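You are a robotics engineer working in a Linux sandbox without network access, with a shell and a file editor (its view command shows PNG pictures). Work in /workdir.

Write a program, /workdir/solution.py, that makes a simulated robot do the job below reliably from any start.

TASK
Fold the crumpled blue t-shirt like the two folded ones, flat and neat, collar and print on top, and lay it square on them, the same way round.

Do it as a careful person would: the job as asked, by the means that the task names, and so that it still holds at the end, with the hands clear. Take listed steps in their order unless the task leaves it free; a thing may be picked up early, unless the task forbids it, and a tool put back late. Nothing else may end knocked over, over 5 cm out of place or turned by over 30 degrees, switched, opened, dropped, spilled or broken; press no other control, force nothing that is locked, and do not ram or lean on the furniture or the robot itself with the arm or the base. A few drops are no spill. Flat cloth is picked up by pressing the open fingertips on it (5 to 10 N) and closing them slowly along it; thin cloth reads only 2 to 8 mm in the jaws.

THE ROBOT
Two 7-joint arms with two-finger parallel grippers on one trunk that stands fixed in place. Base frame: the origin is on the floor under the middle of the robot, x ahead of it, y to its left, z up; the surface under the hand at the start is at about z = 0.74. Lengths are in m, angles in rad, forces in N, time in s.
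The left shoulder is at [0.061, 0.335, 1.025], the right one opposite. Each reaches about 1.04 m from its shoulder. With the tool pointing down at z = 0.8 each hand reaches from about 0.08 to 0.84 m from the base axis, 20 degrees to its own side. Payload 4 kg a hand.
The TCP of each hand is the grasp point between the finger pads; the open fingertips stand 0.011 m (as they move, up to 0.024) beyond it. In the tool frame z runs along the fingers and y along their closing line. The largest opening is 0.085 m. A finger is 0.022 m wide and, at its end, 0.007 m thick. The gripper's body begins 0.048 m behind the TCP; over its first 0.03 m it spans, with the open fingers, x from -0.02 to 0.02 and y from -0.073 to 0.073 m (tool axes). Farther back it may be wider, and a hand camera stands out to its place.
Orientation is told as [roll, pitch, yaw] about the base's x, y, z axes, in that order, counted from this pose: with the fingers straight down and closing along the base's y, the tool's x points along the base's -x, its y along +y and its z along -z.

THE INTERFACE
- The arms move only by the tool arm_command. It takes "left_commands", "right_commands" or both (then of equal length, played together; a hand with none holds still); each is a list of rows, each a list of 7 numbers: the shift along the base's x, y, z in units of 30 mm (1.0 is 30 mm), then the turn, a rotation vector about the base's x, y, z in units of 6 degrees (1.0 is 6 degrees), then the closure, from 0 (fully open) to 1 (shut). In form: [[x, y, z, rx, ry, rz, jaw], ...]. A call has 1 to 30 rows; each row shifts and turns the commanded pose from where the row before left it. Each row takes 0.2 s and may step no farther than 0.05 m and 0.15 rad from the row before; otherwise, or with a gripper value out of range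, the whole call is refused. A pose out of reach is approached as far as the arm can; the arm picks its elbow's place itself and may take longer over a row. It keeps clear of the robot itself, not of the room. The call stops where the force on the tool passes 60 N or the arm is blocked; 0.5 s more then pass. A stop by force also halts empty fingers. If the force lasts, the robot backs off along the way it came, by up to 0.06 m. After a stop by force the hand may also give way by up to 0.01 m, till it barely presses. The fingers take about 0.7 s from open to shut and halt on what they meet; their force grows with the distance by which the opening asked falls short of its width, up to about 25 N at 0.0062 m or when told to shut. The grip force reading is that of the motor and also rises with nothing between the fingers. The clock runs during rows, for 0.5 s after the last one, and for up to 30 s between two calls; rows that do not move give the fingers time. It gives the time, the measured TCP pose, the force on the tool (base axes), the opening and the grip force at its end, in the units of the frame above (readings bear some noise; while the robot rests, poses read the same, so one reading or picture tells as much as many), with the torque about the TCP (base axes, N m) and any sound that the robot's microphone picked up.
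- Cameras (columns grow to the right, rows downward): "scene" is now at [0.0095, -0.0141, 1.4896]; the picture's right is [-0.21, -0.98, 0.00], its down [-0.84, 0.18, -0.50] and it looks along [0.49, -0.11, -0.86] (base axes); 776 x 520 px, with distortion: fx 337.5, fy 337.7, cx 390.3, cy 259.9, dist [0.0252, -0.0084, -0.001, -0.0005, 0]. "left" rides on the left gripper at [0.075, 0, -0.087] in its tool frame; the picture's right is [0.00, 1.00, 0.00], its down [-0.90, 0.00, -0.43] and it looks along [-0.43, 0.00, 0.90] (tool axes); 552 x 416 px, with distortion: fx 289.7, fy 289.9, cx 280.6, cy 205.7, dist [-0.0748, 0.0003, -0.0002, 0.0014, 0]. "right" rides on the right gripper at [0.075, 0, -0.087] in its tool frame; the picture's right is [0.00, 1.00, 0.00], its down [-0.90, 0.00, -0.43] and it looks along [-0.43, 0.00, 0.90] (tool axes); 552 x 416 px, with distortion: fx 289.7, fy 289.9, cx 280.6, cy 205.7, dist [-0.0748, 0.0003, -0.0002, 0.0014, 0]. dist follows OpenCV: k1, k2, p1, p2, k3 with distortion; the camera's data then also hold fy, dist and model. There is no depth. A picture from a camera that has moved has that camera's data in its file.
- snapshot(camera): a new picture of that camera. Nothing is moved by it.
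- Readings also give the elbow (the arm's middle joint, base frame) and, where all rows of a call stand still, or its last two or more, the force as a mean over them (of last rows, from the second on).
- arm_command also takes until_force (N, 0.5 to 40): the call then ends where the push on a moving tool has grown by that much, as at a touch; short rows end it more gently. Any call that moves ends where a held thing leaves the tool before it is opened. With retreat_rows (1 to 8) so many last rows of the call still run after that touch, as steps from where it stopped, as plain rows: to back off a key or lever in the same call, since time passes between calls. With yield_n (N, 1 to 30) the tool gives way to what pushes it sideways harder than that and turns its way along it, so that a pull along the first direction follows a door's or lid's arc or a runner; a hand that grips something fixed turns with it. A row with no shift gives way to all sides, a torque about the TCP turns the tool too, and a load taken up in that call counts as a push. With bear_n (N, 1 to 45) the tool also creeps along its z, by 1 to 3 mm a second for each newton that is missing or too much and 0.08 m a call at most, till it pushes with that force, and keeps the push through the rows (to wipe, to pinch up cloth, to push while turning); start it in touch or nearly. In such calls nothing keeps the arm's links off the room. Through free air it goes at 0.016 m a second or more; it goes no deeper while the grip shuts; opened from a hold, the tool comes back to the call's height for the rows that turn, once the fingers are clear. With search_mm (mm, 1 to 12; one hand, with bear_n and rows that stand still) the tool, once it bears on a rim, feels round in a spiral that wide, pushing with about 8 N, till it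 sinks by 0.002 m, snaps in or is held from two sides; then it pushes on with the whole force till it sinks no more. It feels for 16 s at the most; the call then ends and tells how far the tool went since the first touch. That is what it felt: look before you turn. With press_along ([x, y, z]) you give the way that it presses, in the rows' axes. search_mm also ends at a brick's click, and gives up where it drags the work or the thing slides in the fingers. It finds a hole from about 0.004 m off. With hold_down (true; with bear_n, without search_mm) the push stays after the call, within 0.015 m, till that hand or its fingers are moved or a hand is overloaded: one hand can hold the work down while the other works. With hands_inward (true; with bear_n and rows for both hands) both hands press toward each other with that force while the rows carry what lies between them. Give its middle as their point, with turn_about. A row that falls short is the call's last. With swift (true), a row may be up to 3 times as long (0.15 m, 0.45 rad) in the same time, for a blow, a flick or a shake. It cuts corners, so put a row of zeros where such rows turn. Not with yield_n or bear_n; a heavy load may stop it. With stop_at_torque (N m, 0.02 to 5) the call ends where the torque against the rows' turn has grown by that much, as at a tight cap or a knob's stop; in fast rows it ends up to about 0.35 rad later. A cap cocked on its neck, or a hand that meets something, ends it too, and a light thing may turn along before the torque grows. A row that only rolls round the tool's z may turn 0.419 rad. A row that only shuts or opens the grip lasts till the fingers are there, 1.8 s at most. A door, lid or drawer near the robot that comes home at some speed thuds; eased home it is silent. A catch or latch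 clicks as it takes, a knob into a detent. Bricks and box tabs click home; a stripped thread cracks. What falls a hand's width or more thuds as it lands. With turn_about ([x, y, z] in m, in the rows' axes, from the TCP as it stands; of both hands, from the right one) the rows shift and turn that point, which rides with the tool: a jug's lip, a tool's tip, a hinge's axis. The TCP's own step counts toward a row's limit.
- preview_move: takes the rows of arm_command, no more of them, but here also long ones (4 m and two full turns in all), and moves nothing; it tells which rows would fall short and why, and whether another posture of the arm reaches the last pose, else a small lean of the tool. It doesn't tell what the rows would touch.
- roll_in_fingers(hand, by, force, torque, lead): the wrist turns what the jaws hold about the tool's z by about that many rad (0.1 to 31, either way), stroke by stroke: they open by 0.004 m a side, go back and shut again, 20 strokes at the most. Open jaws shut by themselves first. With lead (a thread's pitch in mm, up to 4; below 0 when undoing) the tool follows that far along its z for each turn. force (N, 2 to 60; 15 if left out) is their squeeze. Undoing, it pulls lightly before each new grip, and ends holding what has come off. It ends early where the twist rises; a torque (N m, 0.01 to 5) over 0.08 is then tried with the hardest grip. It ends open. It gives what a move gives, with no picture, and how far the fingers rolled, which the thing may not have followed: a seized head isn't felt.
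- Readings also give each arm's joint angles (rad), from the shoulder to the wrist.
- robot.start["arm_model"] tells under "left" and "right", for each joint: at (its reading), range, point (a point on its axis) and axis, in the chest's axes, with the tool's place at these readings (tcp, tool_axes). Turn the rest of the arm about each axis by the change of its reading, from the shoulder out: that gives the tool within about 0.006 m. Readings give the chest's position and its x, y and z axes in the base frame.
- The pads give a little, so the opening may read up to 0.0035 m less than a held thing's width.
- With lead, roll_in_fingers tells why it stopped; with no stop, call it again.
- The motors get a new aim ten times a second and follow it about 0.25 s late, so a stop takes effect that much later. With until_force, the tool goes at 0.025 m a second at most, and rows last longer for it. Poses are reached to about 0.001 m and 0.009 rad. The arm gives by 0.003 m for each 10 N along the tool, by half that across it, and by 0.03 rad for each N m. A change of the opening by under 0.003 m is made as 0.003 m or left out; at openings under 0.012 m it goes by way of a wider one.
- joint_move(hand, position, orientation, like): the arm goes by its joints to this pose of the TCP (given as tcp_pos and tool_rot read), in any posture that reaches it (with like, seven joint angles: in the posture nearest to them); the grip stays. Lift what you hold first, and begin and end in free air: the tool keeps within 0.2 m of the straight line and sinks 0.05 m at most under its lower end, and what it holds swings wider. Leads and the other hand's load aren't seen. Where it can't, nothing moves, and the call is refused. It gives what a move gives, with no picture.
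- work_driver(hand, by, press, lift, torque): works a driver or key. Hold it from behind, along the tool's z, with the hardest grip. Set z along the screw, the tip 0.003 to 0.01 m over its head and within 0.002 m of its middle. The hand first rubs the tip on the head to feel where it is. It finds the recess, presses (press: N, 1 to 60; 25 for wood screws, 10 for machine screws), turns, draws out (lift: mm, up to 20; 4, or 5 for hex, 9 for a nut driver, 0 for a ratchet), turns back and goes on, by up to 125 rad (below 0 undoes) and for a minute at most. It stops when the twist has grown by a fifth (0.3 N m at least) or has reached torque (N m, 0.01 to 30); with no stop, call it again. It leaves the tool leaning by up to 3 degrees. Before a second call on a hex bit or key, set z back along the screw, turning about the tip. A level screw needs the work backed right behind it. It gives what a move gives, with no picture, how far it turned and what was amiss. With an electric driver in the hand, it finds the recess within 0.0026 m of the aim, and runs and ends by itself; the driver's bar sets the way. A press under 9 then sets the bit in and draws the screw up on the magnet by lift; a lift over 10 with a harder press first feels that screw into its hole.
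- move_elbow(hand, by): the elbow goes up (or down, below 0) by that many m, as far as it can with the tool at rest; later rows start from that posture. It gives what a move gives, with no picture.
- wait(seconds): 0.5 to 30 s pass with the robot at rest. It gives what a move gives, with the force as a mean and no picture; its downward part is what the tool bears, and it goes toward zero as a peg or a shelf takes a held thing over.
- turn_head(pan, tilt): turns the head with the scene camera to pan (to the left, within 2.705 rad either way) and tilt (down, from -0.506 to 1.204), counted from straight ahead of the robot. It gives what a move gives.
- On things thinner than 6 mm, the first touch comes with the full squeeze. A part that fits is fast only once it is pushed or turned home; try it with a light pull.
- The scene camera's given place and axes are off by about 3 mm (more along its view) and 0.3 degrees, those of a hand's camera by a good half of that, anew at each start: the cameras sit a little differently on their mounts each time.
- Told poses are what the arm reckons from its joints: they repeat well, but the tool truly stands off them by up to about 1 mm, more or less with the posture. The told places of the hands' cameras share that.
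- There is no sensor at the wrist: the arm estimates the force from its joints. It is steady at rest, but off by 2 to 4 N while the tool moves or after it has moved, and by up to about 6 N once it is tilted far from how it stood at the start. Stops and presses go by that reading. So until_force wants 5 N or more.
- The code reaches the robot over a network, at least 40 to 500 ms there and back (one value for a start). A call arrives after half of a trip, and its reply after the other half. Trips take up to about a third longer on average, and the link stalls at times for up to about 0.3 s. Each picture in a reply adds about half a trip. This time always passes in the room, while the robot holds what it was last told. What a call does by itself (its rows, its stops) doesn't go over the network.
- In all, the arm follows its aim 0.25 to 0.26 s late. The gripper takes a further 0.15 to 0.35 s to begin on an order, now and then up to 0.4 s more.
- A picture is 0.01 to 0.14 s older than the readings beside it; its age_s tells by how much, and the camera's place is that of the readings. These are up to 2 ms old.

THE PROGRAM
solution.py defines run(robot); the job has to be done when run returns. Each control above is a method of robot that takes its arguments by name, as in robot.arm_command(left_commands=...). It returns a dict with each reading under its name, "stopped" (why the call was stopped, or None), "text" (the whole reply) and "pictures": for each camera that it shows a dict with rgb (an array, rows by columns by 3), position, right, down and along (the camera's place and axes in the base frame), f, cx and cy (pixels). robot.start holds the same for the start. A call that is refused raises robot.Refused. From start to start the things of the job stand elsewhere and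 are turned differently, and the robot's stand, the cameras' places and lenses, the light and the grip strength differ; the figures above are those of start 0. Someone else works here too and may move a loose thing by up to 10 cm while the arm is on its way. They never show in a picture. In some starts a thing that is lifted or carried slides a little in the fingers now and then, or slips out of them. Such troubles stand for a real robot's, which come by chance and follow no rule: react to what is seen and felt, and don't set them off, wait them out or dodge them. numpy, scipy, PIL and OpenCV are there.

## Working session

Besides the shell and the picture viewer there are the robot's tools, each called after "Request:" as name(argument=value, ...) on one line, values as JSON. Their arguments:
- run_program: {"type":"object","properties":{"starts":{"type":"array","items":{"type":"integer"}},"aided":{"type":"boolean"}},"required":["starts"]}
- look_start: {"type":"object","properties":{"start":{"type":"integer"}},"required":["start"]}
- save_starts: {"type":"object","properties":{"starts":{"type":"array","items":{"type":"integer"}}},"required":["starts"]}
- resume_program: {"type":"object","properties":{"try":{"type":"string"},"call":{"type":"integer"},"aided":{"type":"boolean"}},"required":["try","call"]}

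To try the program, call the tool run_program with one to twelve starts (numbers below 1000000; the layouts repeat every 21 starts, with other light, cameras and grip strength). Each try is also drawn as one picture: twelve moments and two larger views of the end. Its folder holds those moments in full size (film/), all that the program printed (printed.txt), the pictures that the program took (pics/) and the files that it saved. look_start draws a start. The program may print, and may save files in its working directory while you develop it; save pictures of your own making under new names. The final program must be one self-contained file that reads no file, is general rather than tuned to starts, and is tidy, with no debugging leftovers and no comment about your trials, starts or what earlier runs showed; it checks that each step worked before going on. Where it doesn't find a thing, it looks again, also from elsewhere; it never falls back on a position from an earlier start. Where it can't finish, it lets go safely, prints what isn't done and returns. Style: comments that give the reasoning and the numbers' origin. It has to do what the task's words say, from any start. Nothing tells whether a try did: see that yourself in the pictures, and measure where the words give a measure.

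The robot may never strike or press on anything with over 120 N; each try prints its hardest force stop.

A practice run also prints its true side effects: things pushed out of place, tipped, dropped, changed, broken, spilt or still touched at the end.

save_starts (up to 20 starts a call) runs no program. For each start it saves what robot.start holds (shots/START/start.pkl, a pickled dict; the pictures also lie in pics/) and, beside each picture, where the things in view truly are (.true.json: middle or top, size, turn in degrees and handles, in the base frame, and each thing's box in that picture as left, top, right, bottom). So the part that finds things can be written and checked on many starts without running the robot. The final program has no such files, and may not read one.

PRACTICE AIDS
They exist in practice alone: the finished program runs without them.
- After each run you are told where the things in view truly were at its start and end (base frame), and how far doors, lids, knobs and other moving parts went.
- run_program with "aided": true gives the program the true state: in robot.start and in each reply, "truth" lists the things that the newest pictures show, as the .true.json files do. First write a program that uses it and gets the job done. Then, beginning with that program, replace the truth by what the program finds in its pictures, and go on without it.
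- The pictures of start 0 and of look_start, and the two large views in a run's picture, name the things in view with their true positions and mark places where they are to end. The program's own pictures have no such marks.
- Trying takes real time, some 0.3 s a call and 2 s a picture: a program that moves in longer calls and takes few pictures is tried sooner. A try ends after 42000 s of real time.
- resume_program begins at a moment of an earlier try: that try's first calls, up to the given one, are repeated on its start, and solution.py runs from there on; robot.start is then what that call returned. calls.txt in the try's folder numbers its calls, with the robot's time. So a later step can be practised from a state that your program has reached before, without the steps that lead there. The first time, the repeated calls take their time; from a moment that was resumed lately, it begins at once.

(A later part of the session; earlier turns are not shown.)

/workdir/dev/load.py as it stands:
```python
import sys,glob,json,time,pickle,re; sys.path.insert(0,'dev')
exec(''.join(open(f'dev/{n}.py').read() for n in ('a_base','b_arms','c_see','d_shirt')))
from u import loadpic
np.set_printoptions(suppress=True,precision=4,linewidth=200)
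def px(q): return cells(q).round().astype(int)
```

```bash
cd /workdir; cat dev/c_see.py dev/d_shirt.py
```

```text
# ---------------------------------------------------------------- seeing

# Pictures are resampled into a view from above. A cell is about a pixel of the scene camera.
CELL, FAR_X, LEFT_Y = 0.002, 1.25, 0.52
GRID = np.stack(np.meshgrid(np.arange(FAR_X, 0.10, -CELL), np.arange(LEFT_Y, -0.56, -CELL), indexing="ij"), -1)


def project(picture, points):
    """Pixel columns and rows of points in the base frame, with OpenCV's lens distortion."""
    ray = points - np.asarray(picture["position"])
    depth = np.maximum(ray @ np.asarray(picture["along"]), 1e-3)
    x, y = ray @ np.asarray(picture["right"]) / depth, ray @ np.asarray(picture["down"]) / depth
    k1, k2, p1, p2, k3 = picture["dist"]
    r2 = x * x + y * y
    gain = 1 + r2 * (k1 + r2 * (k2 + r2 * k3))
    column = (x * gain + 2 * p1 * x * y + p2 * (r2 + 2 * x * x)) * picture["f"] + picture["cx"]
    row = (y * gain + p1 * (r2 + 2 * y * y) + 2 * p2 * x * y) * picture["fy"] + picture["cy"]
    return np.where(r2 < 3, column, -1e4), np.where(r2 < 3, row, -1e4)


def top_view(picture, height):
    """The picture as seen from above, true to scale for what lies at this height over the table."""
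    column, row = project(picture, np.dstack([GRID, np.full(GRID.shape[:2], TABLE + height)]))
    return cv2.remap(picture["rgb"], column.astype("f4"), row.astype("f4"), cv2.INTER_LINEAR)


def disc(radius):
    size = 2 * int(round(radius / CELL)) + 1
    return cv2.getStructuringElement(cv2.MORPH_ELLIPSE, (size, size))


def morph(mask, operation, radius):
    return cv2.morphologyEx(mask.astype("u1"), operation, disc(radius)) > 0


def cells(points):
    """Column and row in the top view."""
    points = np.asarray(points)
    return np.stack([LEFT_Y - points[..., 1], FAR_X - points[..., 0]], -1) / CELL


def region(polygon):
    mask = np.zeros(GRID.shape[:2], "u1")
    return cv2.fillPoly(mask, [np.round(cells(polygon) * 16).astype("i4")], 1, shift=4) > 0


class View:
    """Masks of the cloth and of its print in a top view."""

    def __init__(self, picture, height):
        self.rgb = top_view(picture, height)
        smooth = cv2.GaussianBlur(self.rgb.astype("f4"), (0, 0), 0.7) + 3
        # Blue over red cancels light and shade; taking off the table's value cancels the colour cast.
        blueness = np.log(smooth[..., 2] / smooth[..., 0])
        near_cloth = morph(blueness > 0.5, cv2.MORPH_DILATE, 0.04) & ~morph(blueness > 0.2, cv2.MORPH_DILATE, 0.01)
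        near_cloth &= self.rgb.any(-1)
        if near_cloth.any():
            blueness -= np.median(blueness[near_cloth])
        # The cloth is about 1.2 bluer than the table; a pixel half on each reads 0.45.
        self.blue = morph((blueness > 0.45) & (smooth[..., 2] > 1.08 * smooth[..., 1]), cv2.MORPH_OPEN, CELL)
        within = morph(self.blue, cv2.MORPH_CLOSE, 0.04)
        self.yellow = morph(self.blue, cv2.MORPH_DILATE, 0.02) & (blueness < -0.25) & (GRID[..., 1] > -0.47)
        whitish = morph(within & (blueness > 0.15), cv2.MORPH_OPEN, 2 * CELL)
        lettered = within & morph(self.yellow, cv2.MORPH_DILATE, 0.01)
        self.cloth = ndi.binary_fill_holes(morph(self.blue | self.yellow | lettered | whitish, cv2.MORPH_CLOSE, 2 * CELL))
        self.grey = smooth.mean(-1)
        # The print is white and yellow: three times as red as the cloth around it, and more.
        self.light = smooth[..., 0] / cv2.medianBlur(np.clip(smooth[..., 0], 1, 255).astype("u1"), 31)
        self.ink = morph(self.cloth, cv2.MORPH_ERODE, 0.008) & (self.light > 2)


def pieces(mask, least):
    """The connected parts of a mask with at least this area, the largest first."""
    labels, _ = ndi.label(mask)
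    sizes = np.bincount(labels.ravel())[1:] * CELL ** 2
    return [labels == i + 1 for i in np.argsort(-sizes) if sizes[i] >= least]


Corner = collections.namedtuple("Corner", "point inward angle index")


class Outline:
    """The outline of a mask, counter-clockwise, with its corners."""

    def __init__(self, mask):
        self.mask, self.points = mask, GRID[mask]
        self.centre, self.area = self.points.mean(0), mask.sum() * CELL ** 2
        contours = cv2.findContours(mask.astype("u1"), cv2.RETR_EXTERNAL, cv2.CHAIN_APPROX_NONE)[0]
        column, row = max(contours, key=len)[:, 0].T
        edge = ndi.gaussian_filter1d(GRID[row, column], 1.0, axis=0, mode="wrap")
        if cv2.contourArea(edge.astype("f4"), True) < 0:
            edge = edge[::-1]
        self.edge = resample(np.vstack([edge, edge[:1]]), CELL)
        self.tree = cKDTree(self.edge)

    def corners(self, arm=0.026, widest=2.4):
        """(point, inward direction, angle) wherever the outline is sharpest, over arms this long."""
        k = int(arm / CELL)
        back, ahead = (np.roll(self.edge, shift, 0) - self.edge for shift in (k, -k))
        angle = (heading(back.T) - heading(ahead.T)) % (2 * np.pi)
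        sharpest = (angle <= ndi.minimum_filter1d(angle, 2 * k - 1, mode="wrap")) & (angle < widest)
        return [Corner(self.edge[i], toward(heading(ahead[i]) + angle[i] / 2), angle[i], i)
                for i in np.nonzero(sharpest)[0]]

    def inside(self, corner, way, along, inset):
        """The point so far along the outline from a corner (way 1: counter-clockwise), and so far in."""
        path = self.edge[(corner.index + way * np.arange(len(self.edge))) % len(self.edge)]
        k = np.argmax(dist(path, corner.point) > along - CELL / 2)
        return path[k] + inset * way * leftward(unit(path[k + 7] - path[k - 7]))

    def gap(self, points):
        return self.tree.query(points)[0]


def front_edge(picture, before):
    """The table's front edge: the first long step from bright to dark, coming from x = before."""
    grey = np.log(cv2.GaussianBlur(top_view(picture, 0).astype("f4").mean(2), (0, 0), 1) + 8)
    step = np.median((grey[:-4] - grey[4:])[:, np.abs(GRID[0, :, 1]) < 0.3], axis=1)
    x = GRID[2:-2, 0, 0]
    found = np.nonzero((x < before) & (step > 0.15))[0]
    return x[found[0] + np.argmax(step[found[0]:found[0] + 4])] if len(found) else None


# ---------------------------------------------------------------- the shirt and the pile

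# The flat shirt's outline, measured in pictures: u from the hem to the collar, v from its middle line.
HEM, ARMPIT, CUFF, SLEEVE, SHOULDER, COLLAR, NAPE = np.array(
    [(0, 0.15), (0.24, 0.157), (0.232, 0.195), (0.312, 0.246), (0.382, 0.133), (0.43, 0.053), (0.416, 0)])
HALF_OUTLINE = np.array([(0, 0), HEM, ARMPIT, CUFF, SLEEVE, SHOULDER, (0.416, 0.066), COLLAR, NAPE])
OUTLINE = np.vstack([resample(HALF_OUTLINE, 0.006), resample(HALF_OUTLINE[::-1] * [1, -1], 0.006)])
# A folded shirt of the pile, measured likewise. Its print is a wheel with a line of text below it.
FOLDED_LENGTH, FOLDED_WIDTH, PILE_HEIGHT = 0.225, 0.186, 0.041
WHEEL_RADIUS, WHEEL_U, WHEEL_BELOW_MIDDLE = 0.044, 0.283, 0.034
TEXT_BELOW_WHEEL, TEXT_SIZE = 0.065, (0.024, 0.132)
FOLD_V = 0.09
FOLD_ENDS = (0.013, 0.385)


class Frame:
    """Coordinates on the table: u along a heading, v to its left (or to its right, with side -1)."""

    def __init__(self, origin, angle, side=1):
        self.origin, self.angle, self.side = np.asarray(origin, float), angle, side
        self.axes = np.array([toward(angle), side * leftward(toward(angle))])

    def world(self, points):
        return self.origin + np.asarray(points) @ self.axes

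    def local(self, points):
        return (np.asarray(points)[..., :2] - self.origin) @ self.axes.T

    def fitted(self, model, outline, turning=True):
        """This frame, shifted and turned till the model's points lie on the outline."""
        frame = self
        for limit in np.linspace(0.04, 0.008, 25):
            points = frame.world(model)
            gap, index = outline.tree.query(points)
            weight = 1 / (1 + (gap / limit) ** 2)[:, None] ** 2
            targets = outline.edge[index]
            start, end = ((weight * p).sum(0) / weight.sum() for p in (points, targets))
            spread = (weight * (points - start)).T @ (targets - end)
            turn = np.arctan2(spread[0, 1] - spread[1, 0], np.trace(spread)) if turning else 0.0
            frame = Frame(Frame(end, turn).world(frame.origin - start), frame.angle + turn, frame.side)
        return frame


def rectangle(length, width, centre=(0, 0)):
    return centre + np.array([(-1, -1), (1, -1), (1, 1), (-1, 1)]) * [length / 2, width / 2]


def find_side(outline, within_reach, leeway):
    """The hem corner and the sleeve tip of a side of the shirt that lies free, or None.

    From the one to the other the outline runs straight to the notch of the armpit and then round
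    the cuff. These lengths and angles are compared with those of a side that lies loosely, each in
    units of how much it varies there. Of two good sides the one nearer to the robot is taken.
    """
    def depth(part, way):
        return way * (part - part[0]) @ leftward(unit(part[-1] - part[0]))

    sides = []
    corners = [c for c in outline.corners(widest=2.5) if within_reach(c.point) and outline.area > 0.075]
    for hem, sleeve in itertools.permutations(corners, 2):
        for way in (1, -1):
            steps = way * (sleeve.index - hem.index) % len(outline.edge)
            if not 0.28 < steps * CELL < 0.46:
                continue
            path = outline.edge[(hem.index + way * np.arange(steps + 1)) % len(outline.edge)]
            notch = int(np.clip(np.argmax(depth(path, way)), 5, steps - 5))
            seen, usual, spread = np.array([
                (dist(hem.point, sleeve.point), 0.30, 0.025),
                (notch * CELL, 0.22, 0.025),                            # side seam
                (np.abs(depth(path[:notch], way)).max(), 0.004, 0.008),  # its bow
                (depth(path, way)[notch], 0.06, 0.015),                 # depth of the armpit
                ((steps - notch) * CELL, 0.128, 0.02),                  # round the cuff
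                (-depth(path[notch:], way).min(), 0.018, 0.01),         # the cuff's corner
                (hem.angle, 1.9, 0.25),
                (sleeve.angle, 1.9, 0.25)]).T
            error = np.sum(((seen - usual) / spread) ** 2)
            if error < leeway:
                sides.append((error + 30 * path[:, 0].mean(), hem, sleeve))
    return min(sides, key=lambda side: side[0])[1:] if sides else None


def find_print(view, within=True):
    """The frame of a print whose wheel lies in this mask: from its hub toward the collar; or None."""
    light = (np.clip(view.light - 1, 0, 2) / 2 + ~view.blue) * view.cloth
    size = int(0.06 / CELL)
    off_rim = np.abs(CELL * np.hypot(*np.mgrid[-size:size + 1, -size:size + 1]) - WHEEL_RADIUS)
    rim, beside = off_rim < 0.003, np.abs(off_rim - 0.009) < 0.002
    score = cv2.filter2D(light.astype("f4"), -1, (rim / rim.sum() - beside / beside.sum()).astype("f4"))
    score *= within
    peak = (score > 0.9 * score.max()) & (dist(GRID, GRID.reshape(-1, 2)[score.argmax()]) < 0.01)
    if score.max() < 0.5:       # a whole rim scores over 1
        return None
    wheel = GRID[peak].mean(0)
    radius = dist(GRID, wheel)
    letters = GRID[(view.yellow | view.ink) & (radius > WHEEL_RADIUS + 0.008) & (radius < 0.11)]
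    if len(letters) < 60:       # the whole line covers about 400 cells
        return None

    def on_line(angle):
        u, v = (2 * (Frame(wheel, angle).local(letters) + [TEXT_BELOW_WHEEL, 0]) / TEXT_SIZE).T
        return np.sum(np.exp(-u ** 2 - v ** 8))

    angle = max(heading(wheel - letters.mean(0)) + np.arange(-0.4, 0.4, 0.005), key=on_line)
    return Frame(wheel, angle)


def find_pile(picture, within=True):
    """The frame of the pile, from its middle toward its collar, or None."""
    badge = find_print(View(picture, PILE_HEIGHT), within)
    return badge and Frame(badge.world((WHEEL_BELOW_MIDDLE, 0)), badge.angle)


def reach(points, axis, sign, at):
    """How far these points go along +-u or +-v, within 0.015 m of a value of the other coordinate."""
    return sign * np.max(sign * points[np.abs(points[:, 1 - axis] - at) < 0.015, axis], initial=-1)


def find_fold_line(view, outline, leeway):
    """For a shirt that lies open and print up: its frame, with v toward the smoother side, and
    the two ends of the fold on that side. Else None.

    Ridges shift the cloth about, so each end is measured along the edge from the corner nearest
    to it: the hem's corner, and the collar's point.
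    """
    badge = find_print(view, outline.mask)
    if badge is None or outline.area < 0.11:
        return None
    corners, fits = outline.corners(widest=2.5), []
    model = OUTLINE[(OUTLINE[:, 1] > -0.06) & (OUTLINE[:, 1] < 0.16)]
    for side, angle in itertools.product((1, -1), badge.angle + np.array([-0.15, 0.15])):
        frame = Frame(badge.origin - WHEEL_U * toward(angle), angle, side).fitted(model, outline)
        hem, collar = (min(corners, key=lambda c: dist(c.point, frame.world(place))) for place in (HEM, COLLAR))
        ends = [outline.inside(hem, side, HEM[1] - FOLD_V, FOLD_ENDS[0]), outline.inside(collar, side, 0.054, 0.017)]
        seam, along_hem = (outline.inside(hem, way, 0.1, 0) - hem.point for way in (-side, side))
        seen, usual, spread = np.array([
            (dist(hem.point, frame.world(HEM)), 0, 0.025),
            (dist(collar.point, frame.world(COLLAR)), 0, 0.02),
            (dist(*ends), 0.362, 0.018),
            (abs(wrap(heading(seam) - heading(along_hem))), 1.6, 0.16),
            (Frame(ends[0], heading(ends[1] - ends[0]), side).local(badge.origin)[1], -FOLD_V, 0.015)]).T
        error = np.sum(((seen - usual) / spread) ** 2)
        print("body", side, frame.origin, round(np.degrees(frame.angle), 1), "seen", seen, "error", round(error, 1), "area", round(outline.area, 4))  #DEV
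        if error < leeway and max(p[0] for p in ends) < 0.73:
            fits.append((error + frame.axes[1, 0], frame, ends))
    return min(fits, key=lambda fit: fit[0])[1:] if fits else None


def find_strip(view, outline):
    """The frame of a shirt with both sides folded under, on its middle line; or None."""
    badge = find_print(view, outline.mask)
    if badge is None or not 0.06 < outline.area < 0.095:
        return None
    frame, stations = Frame(badge.world((-WHEEL_U, 0)), badge.angle), np.arange(0.04, 0.37, 0.04)
    for _ in range(3):
        cloth = frame.local(outline.points)
        sides = np.array([[reach(cloth, 1, sign, u) for u in stations] for sign in (1, -1)])
        slope, offset = np.polyfit(stations, sides.mean(0), 1)
        frame = Frame(frame.world((cloth[:, 0].max() - COLLAR[0], offset)), frame.angle + np.arctan(slope))
    print("strip", frame.origin, round(np.degrees(frame.angle), 1), sides.ravel(), "hem", round(cloth[:, 0].min(), 3),  #DEV
          "wheel", frame.local(badge.origin), round(np.degrees(wrap(badge.angle - frame.angle)), 1), "area", round(outline.area, 4))  #DEV
    return frame if np.abs(sides).max() < 0.125 and abs(cloth[:, 0].min()) < 0.04 else None


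def seen_on_table(picture, points):
    """Where points in the air appear in a top view of the table."""
    eye, points = np.asarray(picture["position"]), np.asarray(points)
    return (eye + (points - eye) * (eye[2] - TABLE) / (eye[2] - points[..., 2:]))[..., :2]
```

```bash
cd /workdir; cat dev/e_job.py dev/z_debug.py
```

```text
# ---------------------------------------------------------------- the job

PARK = {"left": np.array([0.66, 0.20, 1.04]), "right": np.array([0.66, -0.40, 1.02])}
PARK_STANCE = [0.35, 0, 0]
PARK_JOINTS = {"left": [0.3, 0.5, 0.1, 1.2, 0, 1.1, -0.25], "right": [-0.15, 0.45, 0, 1.35, 0, 1.0, 0.15]}
PINCH_GAP = 0.04
INSET = 0.015
MIDDLE_Y = -0.21
TABLE_DEPTH = 0.70


class Setback(Exception):
    """A step did not come out as it should."""


class Job:
    def __init__(self, robot):
        self.robot, self.arms = robot, Arms(robot)
        self.pile = self.front = self.picture = self.view = None

    # ------------------------------------------------------------ looking

    def snapshot(self, camera="scene"):
        self.picture = self.robot.snapshot(camera=camera)["pictures"][camera]
        return self.picture

    def survey(self):
        for hand in ("right", "left"):
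            self.arms.swing_to(hand, PARK[hand], PARK_STANCE, PARK_JOINTS[hand])
        self.robot.turn_head(pan=-0.2, tilt=0.85)
        self.pile = find_pile(self.snapshot())
        self.front = front_edge(self.picture, self.pile.origin[0])
        self.arms.wall = self.front + TABLE_DEPTH
        self.far = min(self.arms.wall - 0.07, 0.98)
        print("pile", self.pile.origin, np.degrees(self.pile.angle), "front", self.front)

    def look(self, fresh=True, height=0.005):
        if fresh:
            self.snapshot()
        self.view = View(self.picture, height)
        corners = self.pile.world(rectangle(FOLDED_LENGTH + 0.02, FOLDED_WIDTH + 0.03))
        box = np.vstack([corners, seen_on_table(self.picture, [above(c, PILE_HEIGHT) for c in corners])])
        hidden = region(cv2.convexHull(box.astype("f4"))[:, 0])
        parts = pieces(self.view.cloth & ~hidden & (GRID[..., 1] > -0.53), 0.004)
        if not parts:
            raise Setback("the shirt is not in sight")
        return Outline(parts[0])

    # ------------------------------------------------------------ gripping

    def within_reach(self, point):
        return self.front + 0.01 < point[0] < self.far + 0.01 and point[1] > -0.49

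    def holding(self):
        return [h for h in HANDS if self.arms.pose[h][6] == 0 and self.arms.opening(h) > 0.0008]

    def play(self, hands=()):
        done = self.arms.run()
        if not done:
            raise Setback("a move was cut short")
        if not set(hands) <= set(self.holding()):
            raise Setback("the cloth is not in the fingers")

    def pinch(self, spots, facings, free=False, gap=PINCH_GAP, ridge=0.0058):
        arms = self.arms
        stances = choose_stances(arms.last(), {h: above(spots[h], 0) for h in spots}, facings, arms.wall, True, free)

        def step(height, **how):
            arms.to({h: above(spots[h], height + 0.010 * np.sin(dist(stances[h][:2], 0))) for h in spots},
                    stances=stances, **how)

        step(0.06, speed=0.6, opening=gap)
        for height in (0.011, -0.002, -0.003):
            step(height, rows=1)
        for opening, height in zip(np.linspace(gap, 0.013, 4)[1:], (-0.001, -0.003, -0.001)):
            step(height, rows=1, opening=opening)
        for opening in (0.0, ridge, 0.0):
            arms.by(spots, 0, rows=1, opening=opening)
        self.play(spots)

    def pinch_corners(self, corners):
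        self.pinch({h: c.point + INSET * c.inward for h, c in corners.items()},
                   {h: heading(c.inward) for h, c in corners.items()}, free=True)

    def let_go(self, hands, away=(0, 0), gap=PINCH_GAP, rise=0.06):
        self.arms.by(hands, 0, rows=1, opening=gap)
        self.arms.by(hands, np.r_[away, 0.03], rows=1)
        self.arms.by(hands, [0, 0, rise], rows=1)

    def put_down(self, hands):
        arms = self.arms
        if hands:
            arms.to({h: above(arms.tip(h), min(arms.tip(h)[2] - TABLE, 0.025)) for h in hands})
            self.let_go(hands)

    def park(self, hands=HANDS):
        """Ends the queued moves with the hands out of the view, and unwinds an arm that needs it."""
        arms = self.arms
        arms.to({h: PARK[h] for h in hands}, 0.6, stances={h: PARK_STANCE for h in hands})
        there = arms.run()
        if not there:
            arms.by(hands, [0, 0, 0.1], opening=PINCH_GAP)
            arms.run()
        for hand in hands:
            if not there or np.abs(np.subtract(arms.reading[hand + "_joint angles"], PARK_JOINTS[hand])).max() > 1.2:
                arms.swing_to(hand, PARK[hand], PARK_STANCE, PARK_JOINTS[hand])

    def span(self):
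        return dist(self.arms.tip("left"), self.arms.tip("right"))

    def carry(self, tips, **how):
        """Takes both hands to these points. They turn with the line between them, which stays taut."""
        ends = [np.array([t[h] for h in HANDS]) for t in ({h: self.arms.tip(h) for h in HANDS}, tips)]
        lines = [left - right for left, right in ends]
        turn = wrap(heading(lines[1]) - heading(lines[0]))
        count = int(abs(turn) / 0.45) + 1
        for part in np.arange(1, count + 1) / count:
            middle = (1 - part) * ends[0].mean(0) + part * ends[1].mean(0)
            line = Rotation.from_rotvec([[0, 0, part * turn], [0, 0, (part - 1) * turn]]).apply(lines).T @ [1 - part, part]
            self.arms.to({"left": middle + line / 2, "right": middle - line / 2}, turn=turn / count, **how)

    def clear(self):
        arms = self.arms
        held = self.holding()
        if held and max(arms.tip(h)[2] for h in held) > TABLE + 0.1:
            shift = np.array([self.front + 0.3, MIDDLE_Y]) - np.mean([arms.tip(h)[:2] for h in held], 0)
            arms.to({h: above(arms.tip(h)[:2] + shift, arms.tip(h)[2] - TABLE) for h in held})
        self.put_down(held)
        arms.by(HANDS, [0, 0, 0.05], opening=PINCH_GAP)
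        self.park()

    # ------------------------------------------------------------ spreading

    def take_ends(self, shirt):
        arms = self.arms
        if dist(arms.tip("left"), PARK["left"]) > 0.02:
            self.park()
        corners = shirt.corners(widest=3)
        badge = find_print(self.view, shirt.mask)
        collar = [badge.world((COLLAR[0] - WHEEL_U, v)) for v in (-COLLAR[1], COLLAR[1])] if badge else np.zeros((1, 2))
        tip = min(corners, key=lambda c: c.angle - 1.5 * (dist(collar, c.point).min() < 0.03)
                  + 5 * (not self.within_reach(c.point)) + 10 * max(dist(c.point, SHOULDER_AT["right"][:2]) - 0.83, 0))
        self.pinch({"right": tip.point + INSET * tip.inward}, {"right": 0.0}, free=True)
        x = max(self.front + 0.17, 0.48)
        arms.by(["right"], [0, 0, 0.1])
        arms.to({"right": (x, -0.03, TABLE + 0.51)}, 0.4, turn=-arms.last()["right"][5])
        arms.by(["right"], [0, -0.01, -0.01], rows=1)
        arms.to({"right": (x, -0.12, TABLE + 0.40)}, 0.4)
        arms.to({"right": (x, -0.41, TABLE + 0.16)}, 0.4)
        self.play(["right"])
        cloth = self.look().points
        end = cloth[np.argmax(cloth[:, 1])]
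        inward = unit(cloth[dist(cloth, end) < 0.03].mean(0) - end)
        self.pinch({"left": end + INSET * inward}, {"left": 0.0}, free=True)

    def stretch_and_lay(self):
        def hold(ahead, height, span, **how):
            x = min(max(self.front + 0.05, 0.42) + ahead, self.far)
            self.carry({"left": above((x, MIDDLE_Y + span / 2), height), "right": above((x, MIDDLE_Y - span / 2), height)}, **how)

        hold(0, 0.42, min(self.span() + 0.01, 0.5), speed=0.35)
        self.play(HANDS)
        hold(0, 0.42, 0.54, speed=0.05)
        self.arms.run(until_force=5)
        self.play(HANDS)
        span = self.span() - 0.015
        print("span", span)  #DEV
        drop = np.clip(0.79 - span, 0.3, 0.42)
        hold(0.01, drop, span)
        hold(drop + 0.03, 0.04, span)
        self.play(HANDS)

    def open_up(self, shirt):
        self.take_ends(shirt)
        self.stretch_and_lay()
        for hand in HANDS:
            shirt = self.look()
            if find_side(shirt, self.within_reach, 14):
                break
            across = min(shirt.corners(), key=lambda c: c.point[0]).point[1] - MIDDLE_Y
            if abs(across) > 0.15:
                hand = "left" if across > 0 else "right"
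            self.put_down([hand])
            self.play()
            self.pinch_corners({hand: min(self.look().corners(), key=lambda c: c.point[0])})
            self.stretch_and_lay()
        self.put_down(HANDS)
        self.play()

    def lay_by_side(self, shirt, hem, sleeve):
        hem_hand = "left" if hem.point[1] > sleeve.point[1] else "right"
        print_up = (self.view.ink & shirt.mask).sum() > 40
        self.pinch_corners({hem_hand: hem, other(hem_hand): sleeve})
        left, right = (self.arms.tip(h)[:2] for h in HANDS)
        outward = np.sign(leftward(left - right) @ (shirt.centre - right))
        way = outward if print_up else -outward
        print("side lay", way, "ink", (self.view.ink & shirt.mask).sum(), "span", self.span())  #DEV
        to_hem = 1 if hem_hand == "left" else -1

        def hold(x, height, tilt, **how):
            lag = 0.045 - 1.1 * tilt
            y = MIDDLE_Y - 0.115 * to_hem
            width = np.sqrt(0.307 ** 2 - lag ** 2 - tilt ** 2)
            self.carry({other(hem_hand): above((x, y), height),
                        hem_hand: above((x - way * lag, y + to_hem * width), height - tilt)}, **how)

        near = max(self.front + 0.04, 0.31) if way < 0 else np.clip(self.front - 0.02, 0.35, 0.5)
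        start, end = (near, min(near + 0.53, self.far - 0.01))[::int(way)]
        self.arms.by(HANDS, [0, 0, 0.1])
        if way > 0:
            hold(start + 0.04, 0.33, 0.02)
        hold(start, 0.5, 0.025)
        hold(start + 0.01 * way, 0.48, 0.025, rows=2)
        hold(end - 0.12 * way, 0.11, 0.02)
        hold(end, 0.015, 0)
        self.play(HANDS)
        self.let_go(HANDS)
        self.park()

    # ------------------------------------------------------------ folding

    def fold_sides(self, frame, ends):
        hands = HANDS if ends[0][1] > ends[1][1] else HANDS[::-1]
        self.pinch(dict(zip(hands, ends)), dict.fromkeys(HANDS, wrap(heading(ends[1] - ends[0]))))
        beside = self.pile.world(rectangle(FOLDED_LENGTH, FOLDED_WIDTH))[:, 1].min() - 0.17
        strip = Frame((max(self.front + 0.03, 0.38), min(-0.07, beside)), 0, frame.side)

        def hold(frame, back, height, pull=0.006, **how):
            self.carry({h: above(frame.world((u, FOLD_V - back)), height)
                        for h, u in zip(hands, np.add(FOLD_ENDS, (-pull, pull)))}, **how)

        self.arms.by(HANDS, [0, 0, 0.05])
        hold(frame, 0.08, 0.3)
        hold(strip, 0.02, 0.37)
        hold(strip, 0.035, 0.35, rows=3)
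        self.play(HANDS)
        self.snapshot()  #DEV
        lean = -0.3 * strip.axes[1]
        hold(strip, 0.225, 0.16, speed=0.25)
        hold(strip, 0.165, 0.155, speed=0.15)
        hold(strip, 0.03, 0.035, speed=0.2, lean=lean)
        hold(strip, 0, 0.014, 0.003, speed=0.15, lean=lean)
        self.play(HANDS)
        self.let_go(HANDS, 0.02 * strip.axes[1], 0.03)
        self.park()

    def halve_and_stack(self, strip, shirt):
        cloth, u = strip.local(shirt.points), COLLAR[0] - FOLDED_LENGTH
        self.pile = pile = find_pile(self.picture, dist(GRID, self.pile.origin) < 0.15) or self.pile
        grips = {h: reach(cloth, 1, sign, u) - sign * 0.011 for h, sign in zip(HANDS, (1, -1))}
        self.pinch({h: strip.world((u, v)) for h, v in grips.items()},
                   dict.fromkeys(HANDS, strip.angle + np.pi / 2), gap=0.045, ridge=0.0075)

        def hold(frame, u, height, **how):
            self.carry({h: above(frame.world((u, v * 1.02)), height) for h, v in grips.items()}, **how)

        hold(strip, u, 0.26, speed=0.2)
        near = -FOLDED_LENGTH / 2
        hold(pile, near + 0.27, 0.28, speed=0.25)
        hold(pile, near + 0.28, PILE_HEIGHT + 0.19, speed=0.15)
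        self.play(HANDS)
        self.snapshot()  #DEV
        for u, height, lean, speed in ((0.19, 0.175, 0.3, 0.15), (0.04, 0.045, 0.6, 0.15), (0.004, 0.016, 0.6, 0.1)):
            hold(pile, near + u, PILE_HEIGHT + height, speed=speed, lean=lean * pile.axes[0])
        self.play(HANDS)
        self.snapshot()  #DEV
        self.let_go(HANDS, -0.02 * pile.axes[0], 0.03, 0.02)
        self.peek()

    def peek(self):
        arms = self.arms
        arms.to({"left": above(self.pile.world((0, 0.03)), 0.2), "right": above(self.pile.world((0, -0.25)), 0.2)}, 0.5)
        arms.to({"left": above(self.pile.world((0, -0.05)), 0.26)}, 0.6, opening=JAWS, lean=0.35 * self.pile.axes[1])
        self.park(["right"])
        self.robot.snapshot(camera="left")
        self.park(["left"])
        self.snapshot()

    def work(self):
        self.survey()
        shirt, lays = self.look(fresh=False), 0
        for _ in range(5):
            try:
                strip, line = find_strip(self.view, shirt), find_fold_line(self.view, shirt, 8 + 6 * lays)
                side = find_side(shirt, self.within_reach, 20)
                if strip:
                    return self.halve_and_stack(strip, shirt)
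                elif line:
                    self.fold_sides(*line)
                elif side and lays < 2:
                    lays += 1
                    self.lay_by_side(shirt, *side)
                else:
                    lays = 0
                    self.open_up(shirt)
            except Setback as trouble:
                print("Setback:", trouble)
                self.clear()
            shirt = self.look()


def run(robot):
    Job(robot).work()

import os, sys, time
class Spy:
    def __init__(s, robot):
        s.r = robot; s.start = robot.start; s.Refused = robot.Refused; s.n = 0; s.t0 = time.time()
    def __getattr__(s, name):
        f = getattr(s.r, name)
        def call(**kw):
            fr = sys._getframe(1); names = []
            while fr and len(names) < 4: names.append(fr.f_code.co_name); fr = fr.f_back
            r = f(**kw); s.n += 1; s.last = r
            rows = max([len(kw.get(h + '_commands', [])) for h in HANDS])
            print(f"#{s.n} [{time.time()-s.t0:.0f}s t={r.get('time_s')}] {name} {'<'.join(n for n in names if n not in ('run','<module>'))} {rows or ''} {r.get('stopped') or ''}")
            if name in ('arm_command', 'joint_move', 'wait'):
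                for h in HANDS:
                    if name == 'arm_command' and h + '_commands' not in kw: continue
                    R = Rotation.from_euler('xyz', r[h + '_tool_rot']) * TOOL_DOWN; x, y, z = R.as_matrix().T
                    print('    ', h[0], (r[h + '_tcp_pos'] + TIP * z).round(4), f'face {np.arctan2(y[0], -y[1]):.2f} z {z[0]:.2f},{z[1]:.2f}', 'F', r[h + '_wrist_force'], 'o', r[h + '_opening'], r[h + '_grasp_force'], 'elb', np.round(r[h + '_elbow'], 2))
                for l in r['text'].split('\n'):
                    if 'reach' in l or 'sound' in l or 'left the' in l or 'short' in l: print('     !!', l[:300])
            if name == 'snapshot':
                for t in r.get('truth', []) or []:
                    if t.get('name') == 'blue t-shirt': print('     T', t.get('own_corners'), t.get('neck'), t.get('lies_open'), t.get('top_z'), 'box', t.get('corners'))
                    elif 'folded' in t.get('name', ''): print('     T pile', t.get('centre'), t.get('yaw'))
            return r
        return call
try: START = int(os.getcwd().split('start')[-1].split('_')[0])
except Exception: START = 0
_run = run
def run(robot):
    np.set_printoptions(suppress=True, precision=3, linewidth=200)
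    try: _run(Spy(robot))
    finally: print('\n'.join([' ' * 150] * 40))
```

```bash
cd /workdir; cat dev/fin.py; ls; ls tries 2>/dev/null | tail -20; python3 dev/fin.py 014
```

```text
"""For each run folder: open shirt, strip, and the end on the pile (hand camera, scene camera), with the truth in the pile's frame."""
exec(open('dev/load.py').read())
import ast
def crop(p,frame,h,size,res,bright=True):
    n=(np.array(size)/res).astype(int); U,V=np.meshgrid((n[0]/2-np.arange(n[0]))*res,(n[1]/2-np.arange(n[1]))*res,indexing='ij')
    P=frame.world(np.stack([U,V],-1)); c,r=project(p,np.dstack([P,np.full(U.shape,TABLE+h)]))
    im=cv2.remap(p['rgb'],c.astype('f4'),r.astype('f4'),cv2.INTER_CUBIC)[:,:,::-1]
    g=max(np.percentile(im[...,0],80),1); return np.clip((im/g)**0.8*200,0,255).astype('u1').copy()
rows=[]
for d in sorted(sum([glob.glob(f'runs/{a}*') for a in sys.argv[1:]],[])):
    txt=open(d+'/printed.txt').read(); pics=sorted(glob.glob(d+'/pics/*scene.png'))
    pile=find_pile(loadpic(pics[1][:-4]),GRID[...,1]>0.05)
    T=re.findall(r"T pile (\[.*?\]) (\S+)",txt); ims=[]
    if T:
        c,yaw=max([(ast.literal_eval(a),float(b)) for a,b in T[-2:]],key=lambda t:t[0][2]); true=Frame(c[:2],np.radians(yaw+90))
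        m=re.findall(r"T (\[\[.*?\]\]) (\[.*?\]) (\S+) (\S+) box (.*)",txt)[-1]
        box=true.local(np.array(ast.literal_eval(m[4]))); own=np.array(ast.literal_eval(m[0]))
        print(d[5:],'seen pile',true.local(pile.origin).round(3),'top',m[3],'neck',true.local(np.array(ast.literal_eval(m[1]))).round(3),'box',box.round(3).tolist(),'own',np.c_[true.local(own),own[:,2]-0.782].round(3).tolist())
        pile=true
    flat=strip=None
    for f in pics[2:]:
        p=loadpic(f[:-4]); v=View(p,0.005); ps=pieces(v.cloth&(GRID[...,1]<0.07)&(GRID[...,1]>-0.53),0.03)
        if not ps: continue
        o=Outline(ps[0]); ext=np.ptp(o.points,axis=0)
        if o.area>0.112: flat=(p,o)
        if 0.06<o.area<0.1 and ext[0]>0.39 and ext[1]<0.27: strip=(p,o)
    ims.append(crop(flat[0],Frame(flat[1].centre,0),0.005,(0.56,0.56),0.0014) if flat else np.zeros((400,400,3),'u1'))
    ims.append(crop(strip[0],Frame(strip[1].centre,0),0.01,(0.5,0.3),0.00125) if strip else np.zeros((400,240,3),'u1'))
    hand=sorted(glob.glob(d+'/pics/*left.png'))[-1]
    for f in (hand,pics[-1]):
        im=crop(loadpic(f[:-4]),pile,0.06,(0.32,0.32),0.0008)
        cv2.rectangle(im,(200-118,200-143),(200+118,200+143),(0,0,255),1); ims.append(im)
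    row=np.hstack([cv2.resize(i,(i.shape[1]*400//i.shape[0],400)) for i in ims]); cv2.putText(row,d[5:],(4,14),0,0.5,(0,0,255)); rows.append(row)
W=max(r.shape[1] for r in rows); cv2.imwrite('dev/m.jpg',np.vstack([np.pad(r,((0,0),(0,W-r.shape[1]),(0,0))) for r in rows]),[1,88])
dev
pics
runs
shots
solution.py
start0
014_start10 seen pile [0.    0.003] top 0.821 neck [ 0.079 -0.012] box [[0.07, -0.118], [0.105, 0.089], [-0.117, 0.122], [-0.124, -0.102]] own [[0.102, 0.077, 0.007], [0.063, -0.082, 0.007], [0.037, 0.005, 0.005], [-0.008, 0.07, 0.006]]
014_start16 seen pile [-0.004 -0.001] top 0.819 neck [0.107 0.019] box [[0.078, 0.103], [-0.112, 0.114], [-0.133, -0.095], [0.071, -0.105]] own [[0.07, 0.102, -0.014], [0.073, -0.071, 0.001], [0.053, -0.001, 0.006], [0.01, 0.143, -0.041]]
014_start5 seen pile [-0.002  0.003] top 0.765 neck [-0.039 -0.349] box [[0.191, -0.233], [-0.02, -0.304], [-0.132, -0.6], [0.109, -0.734]] own [[0.088, -0.721, -0.025], [-0.011, -0.502, -0.036], [0.178, -0.232, -0.031], [-0.132, -0.588, -0.036]]
014_start9 seen pile [0.007 0.003] top 0.814 neck [ 0.085 -0.001] box [[0.09, -0.111], [0.093, 0.112], [-0.115, 0.102], [-0.113, -0.099]] own [[0.096, 0.098, -0.034], [0.088, -0.094, 0.009], [0.03, 0.028, 0.005], [0.012, 0.097, -0.002]]
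```

View /workdir/dev/m.jpg

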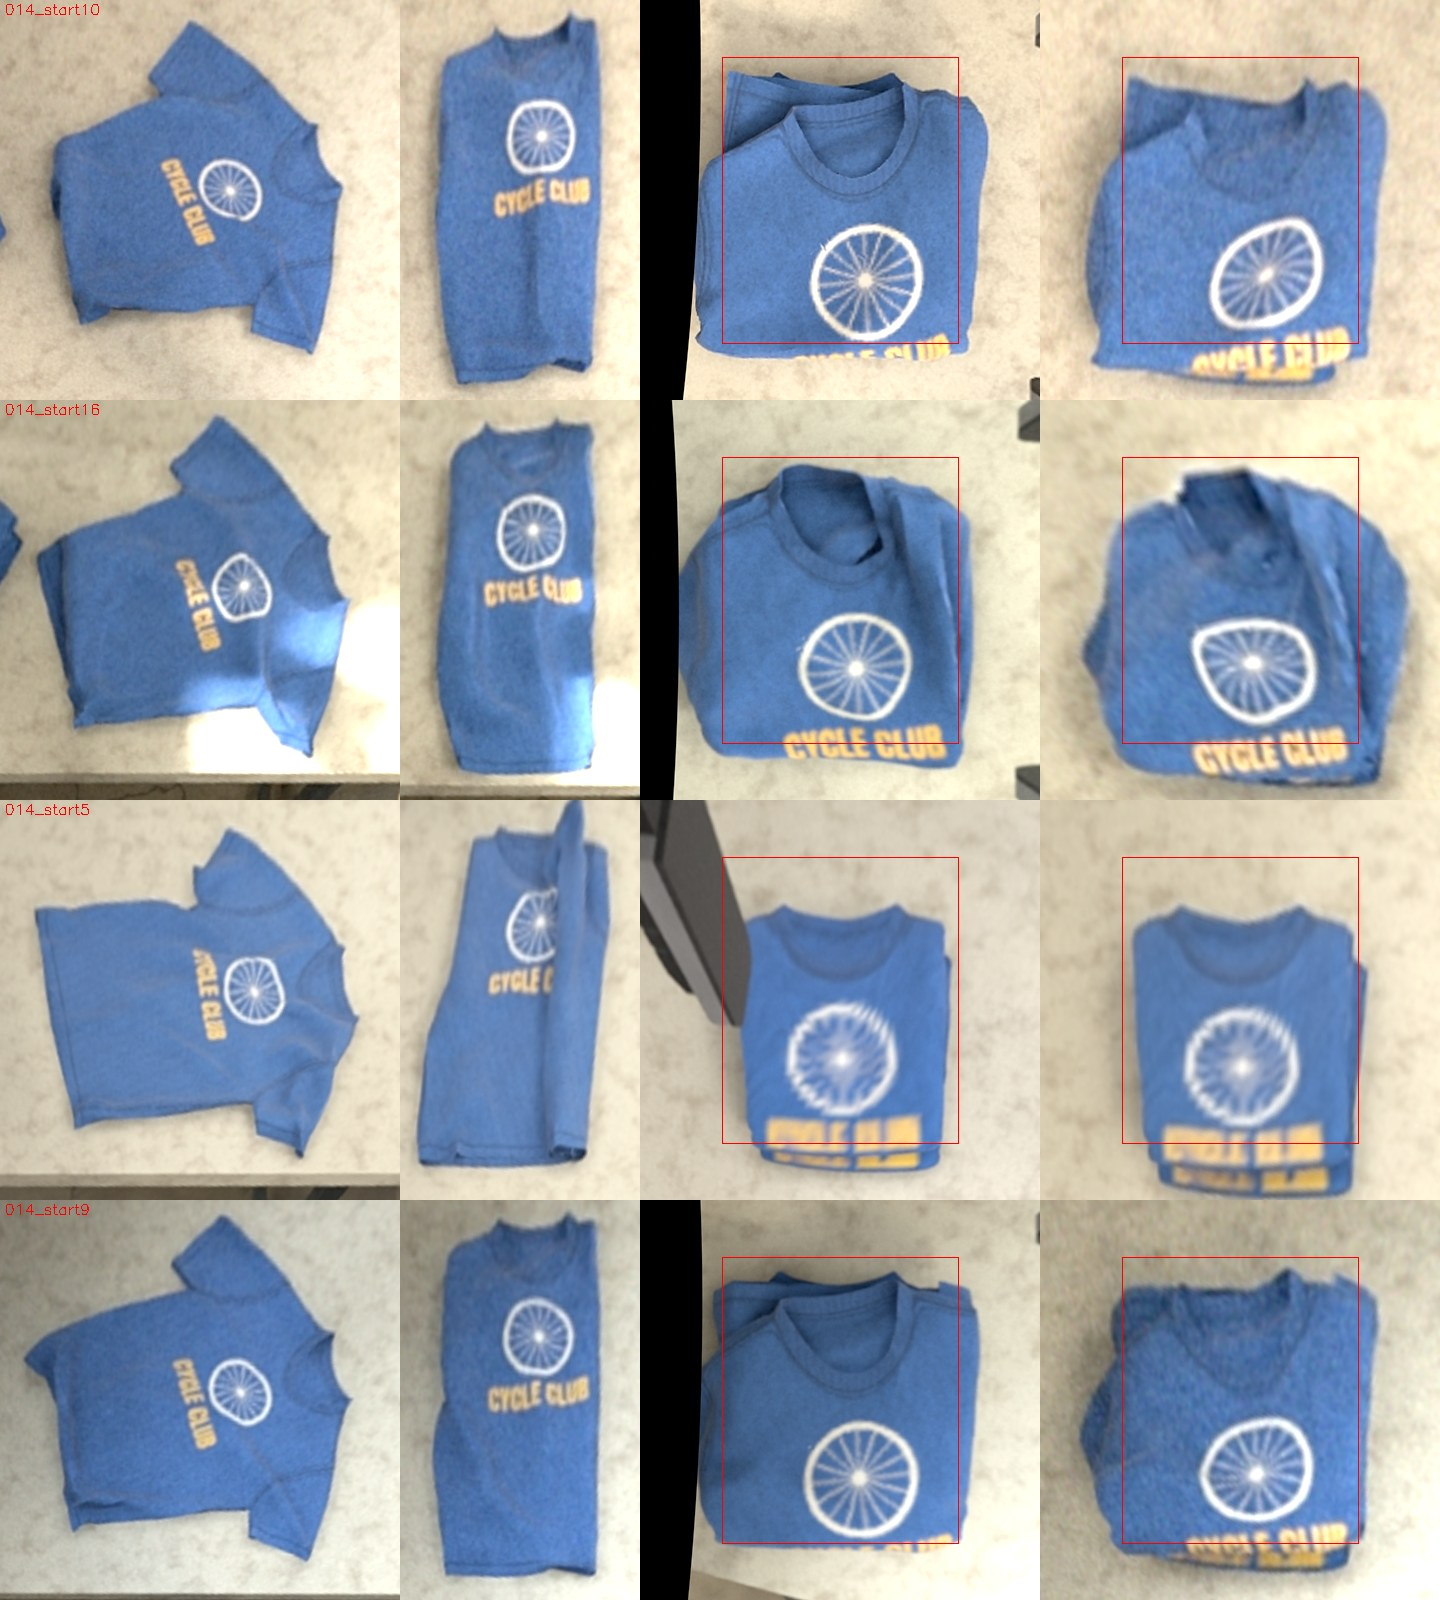

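```bash
cd /workdir; grep -l preview runs/*/printed.txt | head; cat dev/log.sh; grep -n -B14 -A3 "other arm" runs/014_start5/printed.txt | cut -c1-260 | head -90; grep -n -B14 -A6 "other arm" runs/014_start10/printed.txt | cut -c1-260 | head -60
```

```text
# log.sh RUN : compact log
for d in runs/$1_start*; do echo "=== $d"; grep -v '^ *$' $d/printed.txt | grep -vE '^     T|snapshot|joint_move swing_to<survey|turn_head' | awk '/^     [lr] /{for(i=1;i<=NF;i++) if($i=="o"&&$(i+1)<0.015) printf " %s:%s/%s",$1,$(i+1),$(i+2); next} {printf "\n%s", substr($0,1,170)}' | sed 's/arm_command //; s/play<//; s/<work//; s/\[[0-9]*s t=/[/; s/the force on the tool changed.*as [a-z]*//'; echo; done
60-body 1 [0.702 0.033] -82.4 seen [ 0.01   0.104  0.393  1.573 -0.017] error 53.5 area 0.132
61-body -1 [0.711 0.028] -82.4 seen [ 0.016  0.01   0.36   1.685 -0.096] error 1.1 area 0.132
62-body -1 [0.702 0.025] -78.7 seen [ 0.005  0.028  0.36   1.685 -0.096] error 2.4 area 0.132
63-#19 [862s t=77.9] arm_command play<pinch<fold_sides 14 
64-     l [ 0.621 -0.007  0.743] face -1.43 z 0.02,-0.00 F [-0.3, 0.4, 5.0] o 0.0036 27.8 elb [0.4  0.17 1.22]
65-     r [ 0.669 -0.364  0.743] face -1.44 z -0.01,0.00 F [0.1, 0.7, 5.5] o 0.0032 28.0 elb [ 0.43 -0.19  1.17]
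66-#20 [955s t=83.3] arm_command play<fold_sides<work 21 
67-     l [ 0.532 -0.123  1.09 ] face -0.01 z 0.16,-0.22 F [0.5, 0.0, -0.5] o 0.0032 27.4 elb [0.25 0.16 1.36]
68-     r [ 0.916 -0.126  1.091] face 0.12 z 0.71,0.28 F [-0.2, -1.0, -1.4] o 0.0032 27.6 elb [ 0.37 -0.19  1.27]
69-#21 [960s t=None] snapshot snapshot<fold_sides<work  
70-     T [[0.528, -0.099, 0.864], [0.528, -0.134, 1.058], [0.861, -0.149, 0.966], [0.848, -0.12, 0.779]] [0.946, -0.109, 1.023] 0.14 1.111 box [[0.959, -0.104, 1.077], [0.533, -0.088, 0.866], [0.528, -0.137, 1.047], [0.936, -0.134, 1.102]]
71-#22 [1030s t=87.6] arm_command play<fold_sides<work 16 
72-     l [ 0.533 -0.056  0.84 ] face 0.01 z 0.04,0.02 F [1.6, -0.4, 0.1] o 0.0032 28.1 elb [0.3  0.13 1.3 ]
73-     r [ 0.916 -0.077  0.823] face 0.12 z 0.57,0.37 F [1.8, -2.3, -1.1] o 0.0032 27.8 elb [ 0.43 -0.17  1.16]
74:     !! left hand out of reach, approached as far as the arm can: row 12 (row 12: the arm would meet the other arm; short by 0.026 m and 0.017 rad)
75-Setback: a move was cut short
76-#23 [1108s t=93.0] arm_command park<clear<work 13 
77-     l [ 0.604 -0.199  0.851] face -0.01 z 0.08,-0.24 F [-0.1, 0.5, 0.1] o 0.0401 0.2 elb [0.3  0.04 1.2 ]
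78-     r [ 0.988 -0.221  0.853] face 0.06 z 0.71,0.15 F [1.2, -1.4, -1.9] o 0.0405 0.0 elb [ 0.45 -0.22  1.14]
79:     !! left hand out of reach, approached as far as the arm can: row 8 (row 8: the arm would meet the other arm; short by 0.003 m and 0.0 rad)
80-#24 [1112s t=94.8] arm_command park<clear<work 2 
81-     l [ 0.604 -0.2    0.952] face -0.01 z 0.08,-0.24 F [0.0, 1.4, -0.4] o 0.0405 0.1 elb [0.33 0.06 1.21]
82-     r [ 0.987 -0.221  0.954] face 0.06 z 0.71,0.15 F [2.5, -0.9, -1.3] o 0.0405 0.0 elb [ 0.44 -0.23  1.18]
--
113-#35 [1447s t=None] snapshot snapshot<look<open_up<work  
114-     T [[0.865, -0.459, 0.776], [0.744, -0.259, 0.747], [0.87, 0.04, 0.789], [0.636, -0.359, 0.746]] [0.698, -0.109, 0.742] 0.61 0.802 box [[0.898, -0.462, 0.785], [0.89, 0.039, 0.781], [0.713, -0.062, 0.751], [0.638, -0.37, 0.744]]
115-     T pile [0.685, 0.242, 0.771] -82.0
116-     T pile [0.687, 0.239, 0.75] -84.0
117-#36 [1483s t=127.0] arm_command play<open_up<work 4 
118-     l [0.875 0.04  0.854] face -0.10 z 0.53,-0.14 F [-0.4, -0.6, -0.5] o 0.0405 0.0 elb [0.42 0.2  1.21]
119-     r [ 0.875 -0.459  0.854] face 0.08 z 0.39,-0.16 F [2.2, 1.7, -3.5] o 0.0405 0.0 elb [ 0.44 -0.37  1.21]
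120-#37 [1486s t=None] snapshot snapshot<look<work  
121-     T [[0.868, -0.455, 0.763], [0.744, -0.257, 0.746], [0.894, 0.037, 0.751], [0.636, -0.359, 0.746]] [0.695, -0.109, 0.742] 0.65 0.768 box [[0.907, 0.038, 0.744], [0.708, -0.062, 0.749], [0.638, -0.37, 0.744], [0.897, -0.462, 0.758]]
122-     T pile [0.685, 0.242, 0.771] -82.0
123-     T pile [0.687, 0.239, 0.75] -84.0
124-#38 [1494s t=130.0] arm_command play<pinch<pinch_corners 13 
125-     l [ 0.675 -0.317  0.811] face -0.83 z 0.43,-0.48 F [-0.6, 0.3, 0.0] o 0.0405 0.1 elb [0.35 0.07 1.19]
126-     r [ 0.903 -0.458  0.806] face -0.74 z 0.45,-0.42 F [0.9, 0.1, -2.2] o 0.0405 0.1 elb [ 0.46 -0.26  1.15]
127:     !! left hand out of reach, approached as far as the arm can: row 4 (row 4: the arm would meet the other arm; short by 0.039 m and 0.07 rad)
128-Setback: a move was cut short
129-#39 [1514s t=134.0] arm_command park<clear<work 11 
130-     l [0.659 0.2   1.04 ] face 0.00 z 0.35,-0.00 F [0.4, 0.1, 0.6] o 0.0405 0.0 elb [0.24 0.28 1.4 ]
63-#19 [1147s t=89.1] arm_command play<pinch<fold_sides 14 
64-     l [ 0.397 -0.008  0.744] face -1.35 z 0.01,-0.01 F [0.3, -0.4, 13.3] o 0.0071 6.8 elb [0.3  0.16 1.33]
65-     r [ 0.479 -0.345  0.742] face -1.35 z -0.00,-0.00 F [-0.5, 2.3, 8.9] o 0.0036 25.4 elb [ 0.33 -0.23  1.33]
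66-#20 [1260s t=95.5] arm_command play<fold_sides<work 21 
67-     l [ 0.387 -0.133  1.089] face 0.00 z 0.00,-0.07 F [2.2, -0.9, 1.4] o 0.0061 3.6 elb [0.21 0.15 1.37]
68-     r [ 0.771 -0.135  1.09 ] face 0.06 z 0.38,0.29 F [0.2, 2.0, 0.1] o 0.0032 26.1 elb [ 0.33 -0.25  1.33]
69-#21 [1265s t=None] snapshot snapshot<fold_sides<work  
70-     T [[0.348, -0.134, 0.916], [0.383, -0.14, 1.057], [0.71, -0.168, 0.954], [0.666, -0.119, 0.802]] [0.783, -0.116, 1.037] 0.16 1.106 box [[0.793, -0.138, 1.105], [0.782, -0.103, 0.983], [0.347, -0.125, 0.913], [0.348, -0.134, 0.916]]
71-#22 [1347s t=100.8] arm_command play<fold_sides<work 16 
72-     l [ 0.39  -0.168  0.753] face 0.00 z -0.07,0.01 F [1.0, -0.4, 1.4] o 0.0061 3.4 elb [0.29 0.06 1.25]
73-     r [ 0.769 -0.17   0.754] face 0.02 z 0.16,0.30 F [-1.0, 2.0, -1.3] o 0.0032 25.7 elb [ 0.43 -0.26  1.21]
74-#23 [1376s t=103.4] arm_command park<fold_sides<work 8 
75-     l [ 0.39  -0.187  0.828] face 0.00 z -0.07,0.01 F [-0.2, -0.3, -0.1] o 0.03 0.0 elb [0.27 0.07 1.27]
76-     r [ 0.767 -0.19   0.841] face 0.03 z 0.15,0.31 F [-1.1, 2.7, 0.4] o 0.0304 0.1 elb [ 0.42 -0.28  1.24]
77:     !! left hand out of reach, approached as far as the arm can: row 3 (row 3: the arm would meet the other arm; short by 0.015 m and 0.0 rad)
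78-#24 [1380s t=105.6] arm_command park<fold_sides<work 2 
79-     l [ 0.39  -0.187  0.837] face 0.00 z -0.07,0.01 F [-0.7, -0.6, -0.3] o 0.0349 0.1 elb [0.27 0.07 1.28]
80-     r [ 0.769 -0.189  0.894] face 0.03 z 0.16,0.31 F [-0.8, 1.7, -1.1] o 0.0353 0.0 elb [ 0.41 -0.28  1.26]
81:     !! left hand out of reach, approached as far as the arm can: row 1 (row 1: the arm would meet the other arm; short by 0.041 m and 0.0 rad)
82-#25 [1385s t=108.8] joint_move swing_to<park<fold_sides<work  
83-     l [0.659 0.2   1.04 ] face 0.00 z 0.34,-0.00 F [1.6, -1.2, 1.6] o 0.0349 0.1 elb [0.24 0.27 1.4 ]
84-     r [ 0.769 -0.189  0.893] face 0.03 z 0.16,0.31 F [-1.3, 1.7, -1.5] o 0.0353 0.1 elb [ 0.41 -0.28  1.26]
85-#26 [1390s t=111.4] joint_move swing_to<park<fold_sides<work  
86-     l [0.66 0.2  1.04] face 0.00 z 0.34,-0.00 F [1.5, -0.9, 1.4] o 0.0349 0.1 elb [0.24 0.27 1.4 ]
87-     r [ 0.66 -0.4   1.02] face -0.00 z 0.34,-0.00 F [-1.2, 0.9, 0.7] o 0.0353 0.1 elb [ 0.24 -0.36  1.4 ]
```

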